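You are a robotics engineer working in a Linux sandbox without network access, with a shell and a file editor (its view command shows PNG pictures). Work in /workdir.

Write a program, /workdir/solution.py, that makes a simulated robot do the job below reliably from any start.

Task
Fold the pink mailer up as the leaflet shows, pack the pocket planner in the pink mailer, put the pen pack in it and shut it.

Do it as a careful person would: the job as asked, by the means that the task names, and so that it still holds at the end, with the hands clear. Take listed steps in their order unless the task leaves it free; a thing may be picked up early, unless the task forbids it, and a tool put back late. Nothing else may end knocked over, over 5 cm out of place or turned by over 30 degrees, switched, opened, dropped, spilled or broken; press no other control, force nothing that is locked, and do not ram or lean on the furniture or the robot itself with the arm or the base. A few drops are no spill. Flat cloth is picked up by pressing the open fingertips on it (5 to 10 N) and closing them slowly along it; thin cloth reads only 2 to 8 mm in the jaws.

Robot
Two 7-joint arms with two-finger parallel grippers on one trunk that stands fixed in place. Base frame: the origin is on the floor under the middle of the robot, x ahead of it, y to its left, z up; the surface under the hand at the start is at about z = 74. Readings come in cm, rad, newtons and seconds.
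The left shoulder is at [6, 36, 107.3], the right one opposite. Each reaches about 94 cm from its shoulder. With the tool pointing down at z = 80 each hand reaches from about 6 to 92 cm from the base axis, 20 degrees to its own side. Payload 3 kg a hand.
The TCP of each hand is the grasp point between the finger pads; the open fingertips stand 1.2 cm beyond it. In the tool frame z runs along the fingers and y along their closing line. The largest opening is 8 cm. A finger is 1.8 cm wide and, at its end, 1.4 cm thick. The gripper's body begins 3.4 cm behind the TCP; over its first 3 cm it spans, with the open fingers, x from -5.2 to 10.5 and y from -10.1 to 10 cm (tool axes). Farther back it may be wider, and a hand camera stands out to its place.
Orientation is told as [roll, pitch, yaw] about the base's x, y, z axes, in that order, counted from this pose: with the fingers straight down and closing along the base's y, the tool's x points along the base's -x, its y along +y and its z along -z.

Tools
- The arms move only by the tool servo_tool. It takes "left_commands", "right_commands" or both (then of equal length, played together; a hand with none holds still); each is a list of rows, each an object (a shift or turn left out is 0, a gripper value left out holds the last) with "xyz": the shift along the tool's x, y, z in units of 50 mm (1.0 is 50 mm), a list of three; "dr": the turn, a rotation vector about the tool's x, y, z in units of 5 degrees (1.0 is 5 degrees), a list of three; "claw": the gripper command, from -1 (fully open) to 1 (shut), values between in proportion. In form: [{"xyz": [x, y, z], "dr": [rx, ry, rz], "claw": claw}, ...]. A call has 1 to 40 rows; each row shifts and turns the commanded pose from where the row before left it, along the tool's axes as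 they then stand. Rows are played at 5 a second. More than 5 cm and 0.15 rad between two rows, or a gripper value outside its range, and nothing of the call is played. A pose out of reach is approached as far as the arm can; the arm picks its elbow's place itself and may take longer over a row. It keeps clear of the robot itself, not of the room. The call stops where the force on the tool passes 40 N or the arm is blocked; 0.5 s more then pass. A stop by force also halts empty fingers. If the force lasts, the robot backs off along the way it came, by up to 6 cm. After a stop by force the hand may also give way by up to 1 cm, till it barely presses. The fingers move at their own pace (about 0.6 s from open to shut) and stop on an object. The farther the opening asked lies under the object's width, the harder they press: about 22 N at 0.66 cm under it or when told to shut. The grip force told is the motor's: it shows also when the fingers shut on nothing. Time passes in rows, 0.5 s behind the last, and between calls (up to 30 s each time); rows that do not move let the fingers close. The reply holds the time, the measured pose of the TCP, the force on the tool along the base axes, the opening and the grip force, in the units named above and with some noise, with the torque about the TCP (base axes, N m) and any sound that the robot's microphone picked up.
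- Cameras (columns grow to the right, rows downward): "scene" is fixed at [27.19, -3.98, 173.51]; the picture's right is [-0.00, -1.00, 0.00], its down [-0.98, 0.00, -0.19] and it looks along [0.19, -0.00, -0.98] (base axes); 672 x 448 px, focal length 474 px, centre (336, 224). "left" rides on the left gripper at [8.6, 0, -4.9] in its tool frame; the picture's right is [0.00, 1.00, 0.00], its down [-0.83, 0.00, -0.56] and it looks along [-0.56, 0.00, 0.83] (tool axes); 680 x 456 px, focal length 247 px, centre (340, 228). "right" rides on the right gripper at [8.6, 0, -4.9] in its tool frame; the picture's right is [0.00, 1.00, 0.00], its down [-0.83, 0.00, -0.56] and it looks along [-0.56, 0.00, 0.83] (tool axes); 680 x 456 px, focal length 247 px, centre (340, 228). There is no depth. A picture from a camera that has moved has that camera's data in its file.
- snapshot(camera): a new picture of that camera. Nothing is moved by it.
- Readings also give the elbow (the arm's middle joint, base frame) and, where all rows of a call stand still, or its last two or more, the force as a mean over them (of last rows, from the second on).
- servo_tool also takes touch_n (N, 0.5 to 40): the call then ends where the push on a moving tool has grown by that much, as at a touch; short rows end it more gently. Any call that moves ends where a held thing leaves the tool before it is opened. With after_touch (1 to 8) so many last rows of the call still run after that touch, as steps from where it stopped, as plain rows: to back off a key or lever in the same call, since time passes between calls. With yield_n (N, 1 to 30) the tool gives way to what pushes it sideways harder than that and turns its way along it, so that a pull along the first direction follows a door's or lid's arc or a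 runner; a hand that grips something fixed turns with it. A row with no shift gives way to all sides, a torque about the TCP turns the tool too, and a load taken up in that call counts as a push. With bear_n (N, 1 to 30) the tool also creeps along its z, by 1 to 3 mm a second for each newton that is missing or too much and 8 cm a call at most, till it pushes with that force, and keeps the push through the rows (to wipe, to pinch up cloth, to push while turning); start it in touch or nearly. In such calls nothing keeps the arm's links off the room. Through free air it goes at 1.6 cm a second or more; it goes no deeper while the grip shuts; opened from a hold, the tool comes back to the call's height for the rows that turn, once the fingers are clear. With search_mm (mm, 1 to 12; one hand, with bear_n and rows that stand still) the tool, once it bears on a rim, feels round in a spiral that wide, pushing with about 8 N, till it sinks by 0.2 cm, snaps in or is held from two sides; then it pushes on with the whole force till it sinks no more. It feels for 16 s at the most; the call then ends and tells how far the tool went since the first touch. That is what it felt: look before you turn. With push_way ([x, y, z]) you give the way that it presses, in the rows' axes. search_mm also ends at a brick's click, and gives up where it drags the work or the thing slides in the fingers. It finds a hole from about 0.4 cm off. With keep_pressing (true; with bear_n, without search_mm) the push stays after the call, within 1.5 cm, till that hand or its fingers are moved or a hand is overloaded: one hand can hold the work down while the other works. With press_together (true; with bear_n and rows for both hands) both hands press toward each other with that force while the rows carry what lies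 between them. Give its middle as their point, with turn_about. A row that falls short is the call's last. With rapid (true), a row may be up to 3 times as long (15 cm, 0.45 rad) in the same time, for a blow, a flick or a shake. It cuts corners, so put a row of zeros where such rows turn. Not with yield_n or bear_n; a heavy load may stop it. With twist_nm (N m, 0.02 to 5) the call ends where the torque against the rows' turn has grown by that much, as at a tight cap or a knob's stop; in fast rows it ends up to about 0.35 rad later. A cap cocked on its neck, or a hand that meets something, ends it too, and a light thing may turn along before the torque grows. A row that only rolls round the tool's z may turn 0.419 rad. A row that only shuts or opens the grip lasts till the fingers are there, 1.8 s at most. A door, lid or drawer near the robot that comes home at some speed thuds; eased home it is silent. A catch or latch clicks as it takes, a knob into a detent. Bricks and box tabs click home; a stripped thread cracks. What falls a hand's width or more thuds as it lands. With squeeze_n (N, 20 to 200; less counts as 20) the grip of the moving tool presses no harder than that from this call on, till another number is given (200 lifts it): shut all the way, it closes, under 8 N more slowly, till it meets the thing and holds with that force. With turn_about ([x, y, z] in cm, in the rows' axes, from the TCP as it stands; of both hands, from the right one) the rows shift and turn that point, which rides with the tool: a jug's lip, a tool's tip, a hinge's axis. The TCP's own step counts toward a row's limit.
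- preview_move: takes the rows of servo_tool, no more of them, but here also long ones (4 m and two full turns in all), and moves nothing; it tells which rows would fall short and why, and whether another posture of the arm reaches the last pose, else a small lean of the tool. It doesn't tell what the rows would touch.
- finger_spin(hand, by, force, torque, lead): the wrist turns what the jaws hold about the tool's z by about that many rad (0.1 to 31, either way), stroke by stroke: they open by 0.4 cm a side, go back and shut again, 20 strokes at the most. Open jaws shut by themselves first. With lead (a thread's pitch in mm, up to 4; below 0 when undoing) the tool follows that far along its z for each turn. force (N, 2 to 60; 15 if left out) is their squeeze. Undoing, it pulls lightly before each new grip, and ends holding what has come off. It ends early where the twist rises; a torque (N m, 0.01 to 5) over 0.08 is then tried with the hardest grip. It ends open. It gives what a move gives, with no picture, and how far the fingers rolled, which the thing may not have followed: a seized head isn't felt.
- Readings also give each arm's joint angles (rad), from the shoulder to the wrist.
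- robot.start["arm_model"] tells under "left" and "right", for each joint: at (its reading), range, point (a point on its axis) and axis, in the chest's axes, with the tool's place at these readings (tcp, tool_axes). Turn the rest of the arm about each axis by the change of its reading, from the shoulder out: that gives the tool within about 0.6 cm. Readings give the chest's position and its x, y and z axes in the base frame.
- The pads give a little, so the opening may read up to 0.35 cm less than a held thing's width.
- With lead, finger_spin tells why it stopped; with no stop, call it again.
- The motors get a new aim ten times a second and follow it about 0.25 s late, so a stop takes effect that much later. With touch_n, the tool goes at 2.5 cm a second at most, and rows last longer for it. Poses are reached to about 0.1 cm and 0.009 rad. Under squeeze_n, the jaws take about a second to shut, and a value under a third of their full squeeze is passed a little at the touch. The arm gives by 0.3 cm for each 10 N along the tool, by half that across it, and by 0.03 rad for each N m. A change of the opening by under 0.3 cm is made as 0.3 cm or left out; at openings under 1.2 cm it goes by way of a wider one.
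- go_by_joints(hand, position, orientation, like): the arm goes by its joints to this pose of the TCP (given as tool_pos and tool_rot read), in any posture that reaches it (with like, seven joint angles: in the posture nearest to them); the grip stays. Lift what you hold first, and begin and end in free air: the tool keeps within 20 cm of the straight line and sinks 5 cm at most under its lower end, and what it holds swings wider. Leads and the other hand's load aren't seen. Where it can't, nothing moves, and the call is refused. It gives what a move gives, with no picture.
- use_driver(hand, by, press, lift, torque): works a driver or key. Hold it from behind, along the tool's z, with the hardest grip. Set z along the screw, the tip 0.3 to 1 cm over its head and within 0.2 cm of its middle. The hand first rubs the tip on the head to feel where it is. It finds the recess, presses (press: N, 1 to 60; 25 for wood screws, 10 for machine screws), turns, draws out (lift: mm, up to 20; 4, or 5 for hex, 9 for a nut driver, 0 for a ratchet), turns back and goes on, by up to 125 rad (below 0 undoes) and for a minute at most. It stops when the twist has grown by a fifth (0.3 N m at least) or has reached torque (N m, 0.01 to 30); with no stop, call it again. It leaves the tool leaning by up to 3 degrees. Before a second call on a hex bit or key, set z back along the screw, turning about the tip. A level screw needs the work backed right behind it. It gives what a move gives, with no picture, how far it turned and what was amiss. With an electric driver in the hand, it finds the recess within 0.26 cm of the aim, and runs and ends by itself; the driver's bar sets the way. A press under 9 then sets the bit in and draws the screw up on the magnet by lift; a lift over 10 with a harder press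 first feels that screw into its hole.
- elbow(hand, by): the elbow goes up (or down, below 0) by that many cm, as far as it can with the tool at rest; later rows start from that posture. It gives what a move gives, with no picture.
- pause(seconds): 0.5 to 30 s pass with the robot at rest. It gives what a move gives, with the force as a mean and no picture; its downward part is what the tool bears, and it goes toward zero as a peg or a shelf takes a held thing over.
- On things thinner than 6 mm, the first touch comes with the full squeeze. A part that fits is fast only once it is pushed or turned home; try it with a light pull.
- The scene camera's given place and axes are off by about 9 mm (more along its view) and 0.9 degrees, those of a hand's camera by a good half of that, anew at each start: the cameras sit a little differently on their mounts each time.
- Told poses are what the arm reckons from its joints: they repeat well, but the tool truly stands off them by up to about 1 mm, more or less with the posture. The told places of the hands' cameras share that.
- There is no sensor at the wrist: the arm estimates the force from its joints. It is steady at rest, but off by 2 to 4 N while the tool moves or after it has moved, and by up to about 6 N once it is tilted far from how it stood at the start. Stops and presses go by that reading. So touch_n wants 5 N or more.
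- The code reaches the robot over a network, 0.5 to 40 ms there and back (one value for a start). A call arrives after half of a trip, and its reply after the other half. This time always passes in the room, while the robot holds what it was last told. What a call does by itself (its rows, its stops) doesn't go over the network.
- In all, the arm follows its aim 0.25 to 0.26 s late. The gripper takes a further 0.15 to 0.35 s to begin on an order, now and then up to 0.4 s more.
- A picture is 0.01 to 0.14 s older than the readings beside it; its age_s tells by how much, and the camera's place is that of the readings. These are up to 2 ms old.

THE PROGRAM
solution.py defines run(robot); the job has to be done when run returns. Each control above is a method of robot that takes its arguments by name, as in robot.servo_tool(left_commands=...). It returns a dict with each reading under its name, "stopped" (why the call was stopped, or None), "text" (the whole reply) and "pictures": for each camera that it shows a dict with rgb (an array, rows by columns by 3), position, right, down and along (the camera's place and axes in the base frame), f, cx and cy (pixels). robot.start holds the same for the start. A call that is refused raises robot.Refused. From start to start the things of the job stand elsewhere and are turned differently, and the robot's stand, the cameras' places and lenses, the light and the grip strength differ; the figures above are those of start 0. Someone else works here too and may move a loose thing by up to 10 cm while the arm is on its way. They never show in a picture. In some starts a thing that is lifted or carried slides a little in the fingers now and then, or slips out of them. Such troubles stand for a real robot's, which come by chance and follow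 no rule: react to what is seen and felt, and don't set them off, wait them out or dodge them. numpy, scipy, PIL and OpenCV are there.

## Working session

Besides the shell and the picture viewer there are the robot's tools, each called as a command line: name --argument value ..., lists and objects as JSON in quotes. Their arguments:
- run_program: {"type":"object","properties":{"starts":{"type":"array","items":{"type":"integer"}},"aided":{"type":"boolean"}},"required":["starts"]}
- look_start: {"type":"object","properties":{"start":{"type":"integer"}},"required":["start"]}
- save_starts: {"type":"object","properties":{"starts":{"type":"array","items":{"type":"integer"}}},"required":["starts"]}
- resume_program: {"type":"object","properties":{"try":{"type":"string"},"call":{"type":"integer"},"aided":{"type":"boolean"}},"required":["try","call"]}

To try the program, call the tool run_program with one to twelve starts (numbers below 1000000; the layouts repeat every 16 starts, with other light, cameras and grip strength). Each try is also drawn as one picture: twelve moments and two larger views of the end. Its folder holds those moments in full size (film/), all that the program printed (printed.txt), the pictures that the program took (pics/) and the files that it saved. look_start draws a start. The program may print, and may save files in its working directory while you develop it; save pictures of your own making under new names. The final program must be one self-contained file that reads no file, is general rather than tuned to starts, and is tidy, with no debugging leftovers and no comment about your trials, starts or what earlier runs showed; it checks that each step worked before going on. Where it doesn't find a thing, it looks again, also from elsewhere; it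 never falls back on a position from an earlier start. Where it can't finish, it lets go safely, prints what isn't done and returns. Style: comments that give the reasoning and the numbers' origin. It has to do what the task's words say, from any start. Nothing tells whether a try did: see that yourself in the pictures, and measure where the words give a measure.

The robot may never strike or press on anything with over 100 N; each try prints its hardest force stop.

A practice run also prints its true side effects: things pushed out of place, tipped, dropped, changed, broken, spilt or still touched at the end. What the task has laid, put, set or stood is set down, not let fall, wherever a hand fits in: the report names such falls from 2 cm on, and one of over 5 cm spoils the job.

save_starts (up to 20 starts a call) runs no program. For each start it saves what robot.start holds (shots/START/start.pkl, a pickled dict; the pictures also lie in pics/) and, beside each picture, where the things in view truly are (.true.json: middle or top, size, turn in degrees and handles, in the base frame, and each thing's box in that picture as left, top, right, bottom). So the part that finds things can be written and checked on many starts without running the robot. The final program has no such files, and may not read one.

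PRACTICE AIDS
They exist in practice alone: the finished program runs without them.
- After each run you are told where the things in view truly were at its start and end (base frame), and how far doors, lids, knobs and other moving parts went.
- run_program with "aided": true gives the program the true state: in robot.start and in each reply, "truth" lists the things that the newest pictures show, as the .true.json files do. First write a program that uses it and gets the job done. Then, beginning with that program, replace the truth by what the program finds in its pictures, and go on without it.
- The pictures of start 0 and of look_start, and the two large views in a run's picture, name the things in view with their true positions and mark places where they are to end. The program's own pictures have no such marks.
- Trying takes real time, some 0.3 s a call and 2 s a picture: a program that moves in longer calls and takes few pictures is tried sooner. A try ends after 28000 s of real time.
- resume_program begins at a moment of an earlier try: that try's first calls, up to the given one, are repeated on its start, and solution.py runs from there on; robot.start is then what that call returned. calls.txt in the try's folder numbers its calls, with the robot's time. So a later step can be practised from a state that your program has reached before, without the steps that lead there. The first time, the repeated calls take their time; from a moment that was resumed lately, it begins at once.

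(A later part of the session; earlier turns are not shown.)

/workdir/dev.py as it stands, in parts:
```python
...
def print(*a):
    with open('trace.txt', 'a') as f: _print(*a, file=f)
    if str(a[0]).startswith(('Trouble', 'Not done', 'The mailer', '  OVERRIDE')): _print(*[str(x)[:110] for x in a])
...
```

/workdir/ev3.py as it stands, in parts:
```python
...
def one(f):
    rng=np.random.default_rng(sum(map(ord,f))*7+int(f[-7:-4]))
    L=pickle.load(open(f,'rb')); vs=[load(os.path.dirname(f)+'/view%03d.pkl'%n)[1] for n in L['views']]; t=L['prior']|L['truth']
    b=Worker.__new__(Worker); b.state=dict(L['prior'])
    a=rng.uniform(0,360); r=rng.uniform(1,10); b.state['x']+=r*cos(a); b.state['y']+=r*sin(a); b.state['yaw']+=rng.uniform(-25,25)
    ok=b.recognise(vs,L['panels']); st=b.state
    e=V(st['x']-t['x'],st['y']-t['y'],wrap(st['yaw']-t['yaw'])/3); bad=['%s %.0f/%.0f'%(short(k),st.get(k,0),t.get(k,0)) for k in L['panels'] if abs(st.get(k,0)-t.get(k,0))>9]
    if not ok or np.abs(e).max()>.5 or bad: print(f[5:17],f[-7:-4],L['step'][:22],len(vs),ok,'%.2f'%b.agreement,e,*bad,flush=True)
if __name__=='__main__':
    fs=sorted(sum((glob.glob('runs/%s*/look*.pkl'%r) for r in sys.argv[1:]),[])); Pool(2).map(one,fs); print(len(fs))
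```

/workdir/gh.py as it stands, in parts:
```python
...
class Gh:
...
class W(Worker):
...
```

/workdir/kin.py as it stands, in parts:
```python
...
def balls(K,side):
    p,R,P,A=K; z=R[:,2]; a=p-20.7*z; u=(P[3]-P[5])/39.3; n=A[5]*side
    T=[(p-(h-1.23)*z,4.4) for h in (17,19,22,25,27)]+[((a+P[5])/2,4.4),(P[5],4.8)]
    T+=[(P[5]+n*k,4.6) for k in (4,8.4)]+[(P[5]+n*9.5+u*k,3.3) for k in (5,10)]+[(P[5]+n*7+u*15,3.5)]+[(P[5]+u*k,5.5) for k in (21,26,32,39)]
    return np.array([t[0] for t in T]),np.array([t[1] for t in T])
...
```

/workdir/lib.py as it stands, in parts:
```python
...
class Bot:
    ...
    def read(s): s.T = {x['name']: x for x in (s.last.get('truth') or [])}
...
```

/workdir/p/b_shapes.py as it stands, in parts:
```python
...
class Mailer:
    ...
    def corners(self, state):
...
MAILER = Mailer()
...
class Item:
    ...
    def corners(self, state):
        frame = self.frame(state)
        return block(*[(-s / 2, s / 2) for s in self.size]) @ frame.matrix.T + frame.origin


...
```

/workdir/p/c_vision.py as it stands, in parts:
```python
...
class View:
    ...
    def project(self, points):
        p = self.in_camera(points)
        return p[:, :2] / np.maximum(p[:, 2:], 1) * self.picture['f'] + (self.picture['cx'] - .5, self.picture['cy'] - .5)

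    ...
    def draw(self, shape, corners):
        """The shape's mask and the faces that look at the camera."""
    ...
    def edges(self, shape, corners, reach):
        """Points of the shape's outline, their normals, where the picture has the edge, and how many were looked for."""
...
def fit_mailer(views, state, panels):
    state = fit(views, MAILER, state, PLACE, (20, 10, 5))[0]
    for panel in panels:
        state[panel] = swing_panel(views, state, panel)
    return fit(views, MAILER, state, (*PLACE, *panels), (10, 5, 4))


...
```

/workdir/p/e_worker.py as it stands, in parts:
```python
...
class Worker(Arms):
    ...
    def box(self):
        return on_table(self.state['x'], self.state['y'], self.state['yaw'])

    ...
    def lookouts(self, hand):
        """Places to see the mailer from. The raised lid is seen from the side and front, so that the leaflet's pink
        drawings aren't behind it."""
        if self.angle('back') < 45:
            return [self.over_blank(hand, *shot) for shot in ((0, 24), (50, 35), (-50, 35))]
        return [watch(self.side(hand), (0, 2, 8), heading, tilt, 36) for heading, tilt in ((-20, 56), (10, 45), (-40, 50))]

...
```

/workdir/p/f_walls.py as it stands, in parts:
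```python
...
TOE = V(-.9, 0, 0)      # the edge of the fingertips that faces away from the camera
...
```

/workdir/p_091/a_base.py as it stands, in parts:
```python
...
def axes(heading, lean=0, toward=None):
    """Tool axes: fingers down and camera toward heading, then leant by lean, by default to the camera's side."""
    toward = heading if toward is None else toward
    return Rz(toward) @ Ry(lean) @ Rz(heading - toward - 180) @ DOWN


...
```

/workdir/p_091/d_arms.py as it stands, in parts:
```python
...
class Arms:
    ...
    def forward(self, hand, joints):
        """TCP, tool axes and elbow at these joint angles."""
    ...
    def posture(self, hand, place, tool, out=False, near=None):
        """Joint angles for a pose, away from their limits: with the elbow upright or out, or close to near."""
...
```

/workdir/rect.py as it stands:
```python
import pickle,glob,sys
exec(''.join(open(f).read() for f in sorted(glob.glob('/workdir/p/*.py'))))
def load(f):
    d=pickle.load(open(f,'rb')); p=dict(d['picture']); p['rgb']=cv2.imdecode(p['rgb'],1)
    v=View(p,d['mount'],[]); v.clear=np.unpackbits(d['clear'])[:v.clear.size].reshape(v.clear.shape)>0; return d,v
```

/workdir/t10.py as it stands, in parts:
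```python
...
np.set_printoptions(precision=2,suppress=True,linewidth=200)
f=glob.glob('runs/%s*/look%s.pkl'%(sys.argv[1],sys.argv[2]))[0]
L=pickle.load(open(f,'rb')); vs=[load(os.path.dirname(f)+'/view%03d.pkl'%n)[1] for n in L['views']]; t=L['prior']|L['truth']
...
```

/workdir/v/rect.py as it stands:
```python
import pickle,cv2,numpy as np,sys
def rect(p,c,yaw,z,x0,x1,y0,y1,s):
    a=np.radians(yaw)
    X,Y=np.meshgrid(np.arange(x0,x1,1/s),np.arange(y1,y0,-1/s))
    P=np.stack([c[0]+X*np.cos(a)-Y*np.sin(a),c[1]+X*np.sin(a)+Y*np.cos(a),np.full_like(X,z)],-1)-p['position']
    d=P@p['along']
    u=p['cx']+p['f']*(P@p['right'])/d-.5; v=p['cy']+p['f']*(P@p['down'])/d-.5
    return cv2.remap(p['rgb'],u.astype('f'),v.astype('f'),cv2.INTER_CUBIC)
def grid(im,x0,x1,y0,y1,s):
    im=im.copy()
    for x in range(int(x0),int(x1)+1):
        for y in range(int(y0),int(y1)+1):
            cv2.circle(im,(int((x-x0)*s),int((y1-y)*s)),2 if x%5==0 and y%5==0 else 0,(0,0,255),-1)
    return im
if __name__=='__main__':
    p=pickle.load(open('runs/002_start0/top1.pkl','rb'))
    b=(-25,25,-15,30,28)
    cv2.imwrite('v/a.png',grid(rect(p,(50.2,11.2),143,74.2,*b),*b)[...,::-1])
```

```bash
cd /workdir && cat > ov3.py <<'E'
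"""ov3.py RUN look : the fit's outline points: green close, red far, blue not found"""
exec(open('rect.py').read())
d=glob.glob('runs/%s*'%sys.argv[1])[0]; ims=[]
for n in sys.argv[2:]:
  L=pickle.load(open(d+'/look%s.pkl'%n,'rb')); vs=[load(d+'/view%03d.pkl'%k)[1] for k in L['views']]
  st,ag=fit_mailer(vs,dict(L['prior']),L['panels']); print(ag,st); C=MAILER.corners(st)
  for v in vs:
    im=v.picture['rgb'].copy(); K=1.6; im=cv2.resize(im,None,fx=K,fy=K,interpolation=cv2.INTER_CUBIC)
    mask=v.draw(MAILER,C)[0]; cv2.drawContours(im,[((c+.5)*K).astype(np.int32) for c in cv2.findContours(mask.astype(np.uint8),cv2.RETR_LIST,1)[0]],-1,(0,0,255),1)
    m=v.edges(MAILER,C,4); p=v.project(m[0]@C); g=((m[2]-p)*m[1]).sum(1); print(len(g),m[3],np.median(g))
    for a,x in zip(p,g): cv2.circle(im,tuple(((a+.5)*K).astype(int)),2,(0,255,0) if abs(x-np.median(g))<2 else (255,0,0),-1)
    P=v.project(C); c=(P.min(0)+P.max(0))/2; x0=int(np.clip(c[0]-130,0,420)*K); ims.append(im[:640,x0:x0+416])
cv2.imwrite('v/a.png',np.hstack(ims)[...,::-1])
E
python ov3.py 097_start98 164 204
```

```text
0.6850574712643678 {'x': np.float64(54.666342758154435), 'y': np.float64(14.986842581359982), 'yaw': np.float64(97.95402754126393), 'front': np.float64(85.92635944600556), 'back': np.float64(81.42978834028054), 'lid': np.float64(6.123610899569784)}
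195 215 1.107776641845693
214 222 1.0651402473449676
0.7821229050279329 {'x': np.float64(54.44686818458066), 'y': np.float64(15.062092141404325), 'yaw': np.float64(98.0905588898191), 'back': np.float64(74.57895810579713), 'lid': np.float64(3.6965110343401286), ('back ear', -1): np.float64(-8.230785645510979), 'front': 90, ('front ear', 1): np.float64(93.65574927412224), ('back ear', 1): np.float64(91.25487188764252)}
166 179 1.2672370672225735
```

View /workdir/v/a.png

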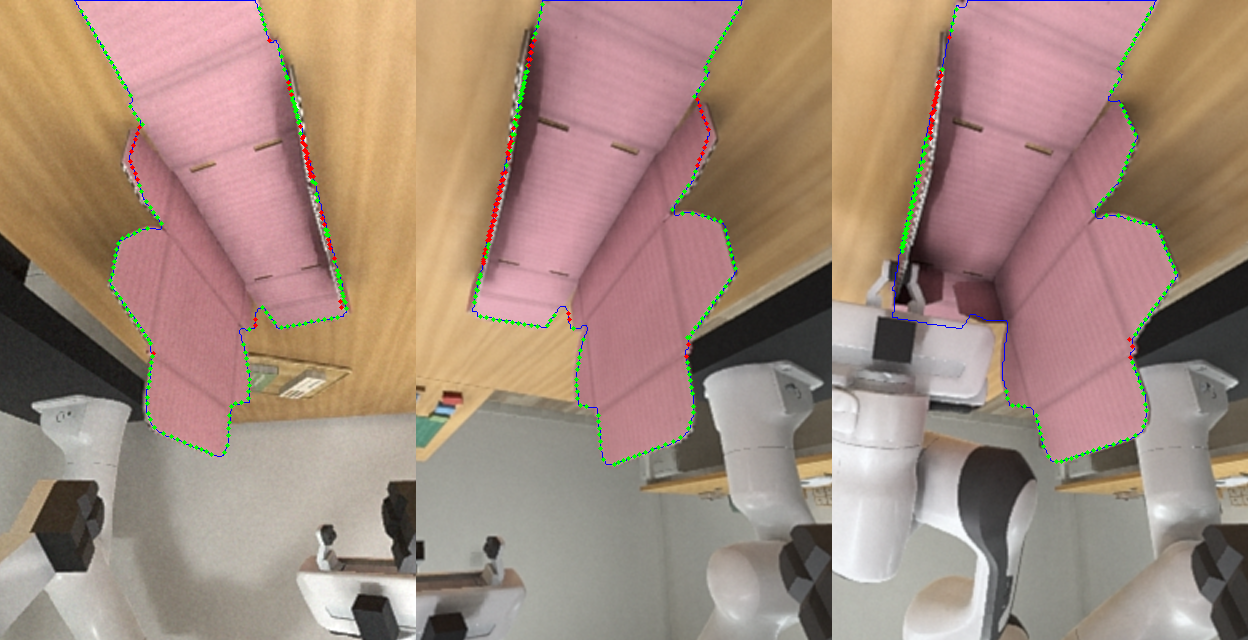

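```bash
cd /workdir && cat > t11.py <<'E'
import glob,pickle,sys,numpy as np
for d in sorted(sum((glob.glob('runs/%s*'%r) for r in sys.argv[1:]),[])):
    last={}
    for f in sorted(glob.glob(d+'/view*.pkl')):
        D=pickle.load(open(f,'rb'))
        for n in ('pink mailer','pocket planner','pen pack','order tray'):
            if n in D['T']:
                c=np.array(D['T'][n]['centre'])
                if n in last and np.linalg.norm(c-last[n])>1 and (n!='pink mailer' or 'finding' in D['step'] or np.linalg.norm(c[:2]-[D['prior']['x'],D['prior']['y']])>1.5): print(d[5:],D['n'],D['step'],n,last[n],c)
                last[n]=c
E
python t11.py 09
```

```text
091_start13 385 packing the pen pack pocket planner [ 56.  -29.6  75.2] [54.   4.5 75.1]
091_start13 406 raising the lid pen pack [ 65.3 -26.7  75.2] [53.4  4.7 76.8]
097_start100 360 packing the pocket planner pink mailer [54.5  4.8 74.1] [57.6 10.  74.1]
097_start100 360 packing the pocket planner pocket planner [ 44.9 -30.7  75.2] [55.4  5.9 78.3]
097_start101 384 packing the pen pack pocket planner [ 49.8 -25.6  75.2] [53.6  3.6 75.1]
097_start101 403 raising the lid pen pack [ 59.5 -24.4  75.2] [52.9  5.4 76.8]
097_start101 422 raising the lid pink mailer [54.2  5.3 74.1] [58.   3.6 74.1]
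097_start101 422 raising the lid pocket planner [53.6  3.6 75.1] [56.9  2.1 75.1]
097_start101 422 raising the lid pen pack [52.9  5.4 76.8] [55.8  3.6 76.8]
097_start101 445 raising the lid pink mailer [58.   3.6 74.1] [62.1  3.6 74.1]
097_start101 445 raising the lid pocket planner [56.9  2.1 75.1] [60.8  1.8 75.1]
097_start101 445 raising the lid pen pack [55.8  3.6 76.8] [59.3  2.9 76.8]
097_start102 70 raising the front wall pink mailer [46.  19.3 74.2] [53.3 21.3 74.2]
097_start102 369 packing the pocket planner pink mailer [54.4  5.2 74.1] [57.  10.2 74.1]
097_start102 369 packing the pocket planner pocket planner [ 44.6 -28.   75.2] [55.2  6.7 78. ]
097_start96 376 packing the pocket planner pink mailer [51.3  5.2 74.1] [53.2 10.3 74.1]
097_start96 376 packing the pocket planner pocket planner [ 39.5 -23.7  75.2] [51.8  6.2 78.2]
097_start97 416 packing the pen pack pocket planner [ 54.4 -24.8  75.2] [53.4  3.7 75.1]
097_start97 435 raising the lid pen pack [ 63.6 -28.1  75.2] [52.9  4.3 76.8]
097_start97 454 raising the lid pink mailer [54.1  3.9 74.1] [58.4  2.6 74.1]
097_start97 454 raising the lid pocket planner [53.4  3.7 75.1] [56.9  2.3 75.1]
097_start97 454 raising the lid pen pack [52.9  4.3 76.8] [56.2  2.8 76.8]
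097_start98 368 folding the tuck pink mailer [54.3  5.7 74.1] [51.2  5.1 79.5]
098_start97 454 raising the lid pink mailer [54.1  3.9 74.1] [58.5  2.7 74.2]
098_start97 454 raising the lid pocket planner [53.4  3.7 75.1] [57.   2.3 75.1]
098_start97 454 raising the lid pen pack [52.9  4.3 76.8] [56.3  2.9 76.8]
```

```bash
cd /workdir && cat > t12.py <<'E'
import glob,pickle,sys,numpy as np
for d in sys.argv[1:]:
    print(d)
    for f in sorted(glob.glob(glob.glob('runs/%s*'%d)[0]+'/view*.pkl')):
        D=pickle.load(open(f,'rb')); t=D['truth']; p=D['prior']
        if D['step']=='raising the front wall' and D['hand']=='left': print(' ',D['n'],'%.1f %.1f %.1f | %.1f %.1f %.1f'%(t['x'],t['y'],t['yaw']%360,p['x'],p['y'],p['yaw']%360))
E
python t12.py 097_start102 097_start101 097_start96
```

```text
097_start102
  33 53.4 13.2 346.7 | 53.3 13.2 346.9
  39 53.4 13.2 346.7 | 53.2 13.2 346.9
  52 46.0 19.3 255.5 | 46.2 19.2 253.9
  58 46.0 19.3 255.5 | 45.9 19.3 255.6
  70 53.3 21.3 182.9 | 55.2 22.5 178.0
  75 53.3 21.3 182.9 | 53.2 21.3 183.0
  78 53.3 21.3 182.9 | 53.2 21.3 182.9
  93 53.5 21.0 182.3 | 53.2 21.3 182.9
097_start101
  33 49.0 5.9 23.5 | 49.0 5.9 23.3
  38 49.0 5.9 23.5 | 49.0 5.8 23.3
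  51 59.3 17.4 82.0 | 59.5 17.5 83.1
  57 59.3 17.4 82.0 | 59.2 17.4 82.1
  70 54.6 22.1 174.9 | 55.2 22.5 178.0
  75 54.6 22.1 174.9 | 54.5 22.1 174.6
  78 54.7 22.1 174.9 | 54.5 21.9 174.6
  93 54.8 22.0 174.3 | 54.6 22.0 174.6
097_start96
  38 50.2 11.2 142.5 | 50.2 11.1 142.7
  43 50.2 11.2 142.5 | 50.2 11.2 142.7
  58 50.4 22.4 174.9 | 49.8 22.5 178.0
  63 50.4 22.4 174.9 | 50.4 22.4 174.8
  66 50.4 22.4 174.9 | 50.4 22.4 174.8
  81 50.5 22.3 174.5 | 50.5 22.5 174.8
  84 50.5 22.3 174.5 | 50.6 22.3 174.7
  89 50.5 22.3 174.5 | 50.6 22.3 174.7
  92 50.5 22.3 174.5 | 50.5 22.3 174.6
  107 50.6 22.2 174.2 | 50.6 22.4 174.6
```

```bash
cd /workdir && cat > t13.py <<'E'
import sys; sys.argv=['x']
exec(open('gh.py').read().split("if __name__")[0])
np.set_printoptions(precision=2)
G=Gh(1); bot=W(G)
for x,y,yaw in ((55,5,90),(52,5,90),(58,8,98),(52,2,82)):
  bot.state=dict(x=x,y=y,yaw=yaw)
  for lean in (62,72):
    for out in (False,True):
        p,R,_=bot.box((8.5,0,6.2),axes(180,lean,0),6,TOE); q=bot.posture('left',p,R,out); a,m,e=bot.forward('left',q)
        K=G.arm['left'].fk(q); c,r=kin.balls(K,-1)
        print(x,y,yaw,lean,out,q,'err %.2f'%np.linalg.norm(a-p),'elbow',e,'low %.1f'%((c[:,2]-r).min()-74))
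print(G.arm['left'].lim.T)
q=bot.posture('left',*bot.lookouts('left')[0][:2],True) ; bot.state['back']=89; print(bot.posture('left',*bot.lookouts('left')[0][:2],True))
E
python t13.py
```

```text
55 5 90 62 False [0.14 0.53 0.02 2.21 1.5  1.06 0.46] err 0.00 elbow [ 28.84  32.56 130.39] low 10.6
55 5 90 62 True [-0.96  1.1   1.1   2.31  0.47  0.34  0.98] err 0.00 elbow [ 29.14  56.19 118.42] low 10.6
55 5 90 72 False [0.08 0.6  0.02 2.18 1.54 1.24 0.38] err 0.00 elbow [ 30.63  33.87 128.65] low 7.9
55 5 90 72 True [-0.95  1.1   1.05  2.25  0.75  0.52  0.7 ] err 0.01 elbow [ 29.38  56.21 117.87] low 7.9
52 5 90 62 False [0.16 0.48 0.02 2.3  1.54 1.05 0.41] err 0.00 elbow [ 27.65  32.46 131.49] low 10.6
52 5 90 62 True [-0.99  1.06  1.12  2.4   0.6   0.31  0.87] err 0.00 elbow [ 28.31  56.36 119.72] low 10.6
52 5 90 72 False [0.09 0.56 0.02 2.27 1.56 1.23 0.33] err 0.00 elbow [ 29.61  33.78 129.75] low 7.9
52 5 90 72 True [-1.    1.09  1.07  2.34  0.79  0.48  0.64] err 0.02 elbow [ 28.31  57.15 118.33] low 7.9
58 8 98 62 False [0.1  0.52 0.01 2.23 1.59 1.02 0.45] err 0.00 elbow [ 28.76  33.66 130.61] low 10.6
58 8 98 62 True [-0.98  1.04  1.1   2.31  0.75  0.3   0.8 ] err 0.01 elbow [ 28.44  56.07 119.97] low 10.6
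58 8 98 72 False [0.03 0.59 0.02 2.2  1.63 1.2  0.36] err 0.00 elbow [ 30.42  35.08 128.96] low 7.9
58 8 98 72 True [-1.02  1.12  1.08  2.27  0.86  0.44  0.63] err 0.00 elbow [ 28.01  57.92 117.41] low 7.9
52 2 82 62 False [0.2  0.54 0.02 2.18 1.42 1.09 0.47] err 0.00 elbow [ 28.94  31.25 130.05] low 10.6
52 2 82 62 True [-0.89  1.09  1.08  2.29  0.39  0.43  1.02] err 0.01 elbow [ 30.48  54.51 118.47] low 10.6
52 2 82 72 False [0.14 0.62 0.02 2.14 1.46 1.27 0.4 ] err 0.00 elbow [ 30.83  32.43 128.22] low 7.9
52 2 82 72 True [-0.93  1.18  1.07  2.24  0.5   0.54  0.86] err 0.01 elbow [ 30.27  56.24 115.54] low 7.9
[[-2.86 -1.73 -2.86  0.55 -2.86 -0.58 -3.65]
 [ 2.86  1.73  2.86  3.04  2.86  3.12  2.08]]
[-1.12  1.1   1.59  1.96 -0.57  1.27 -1.38]
```

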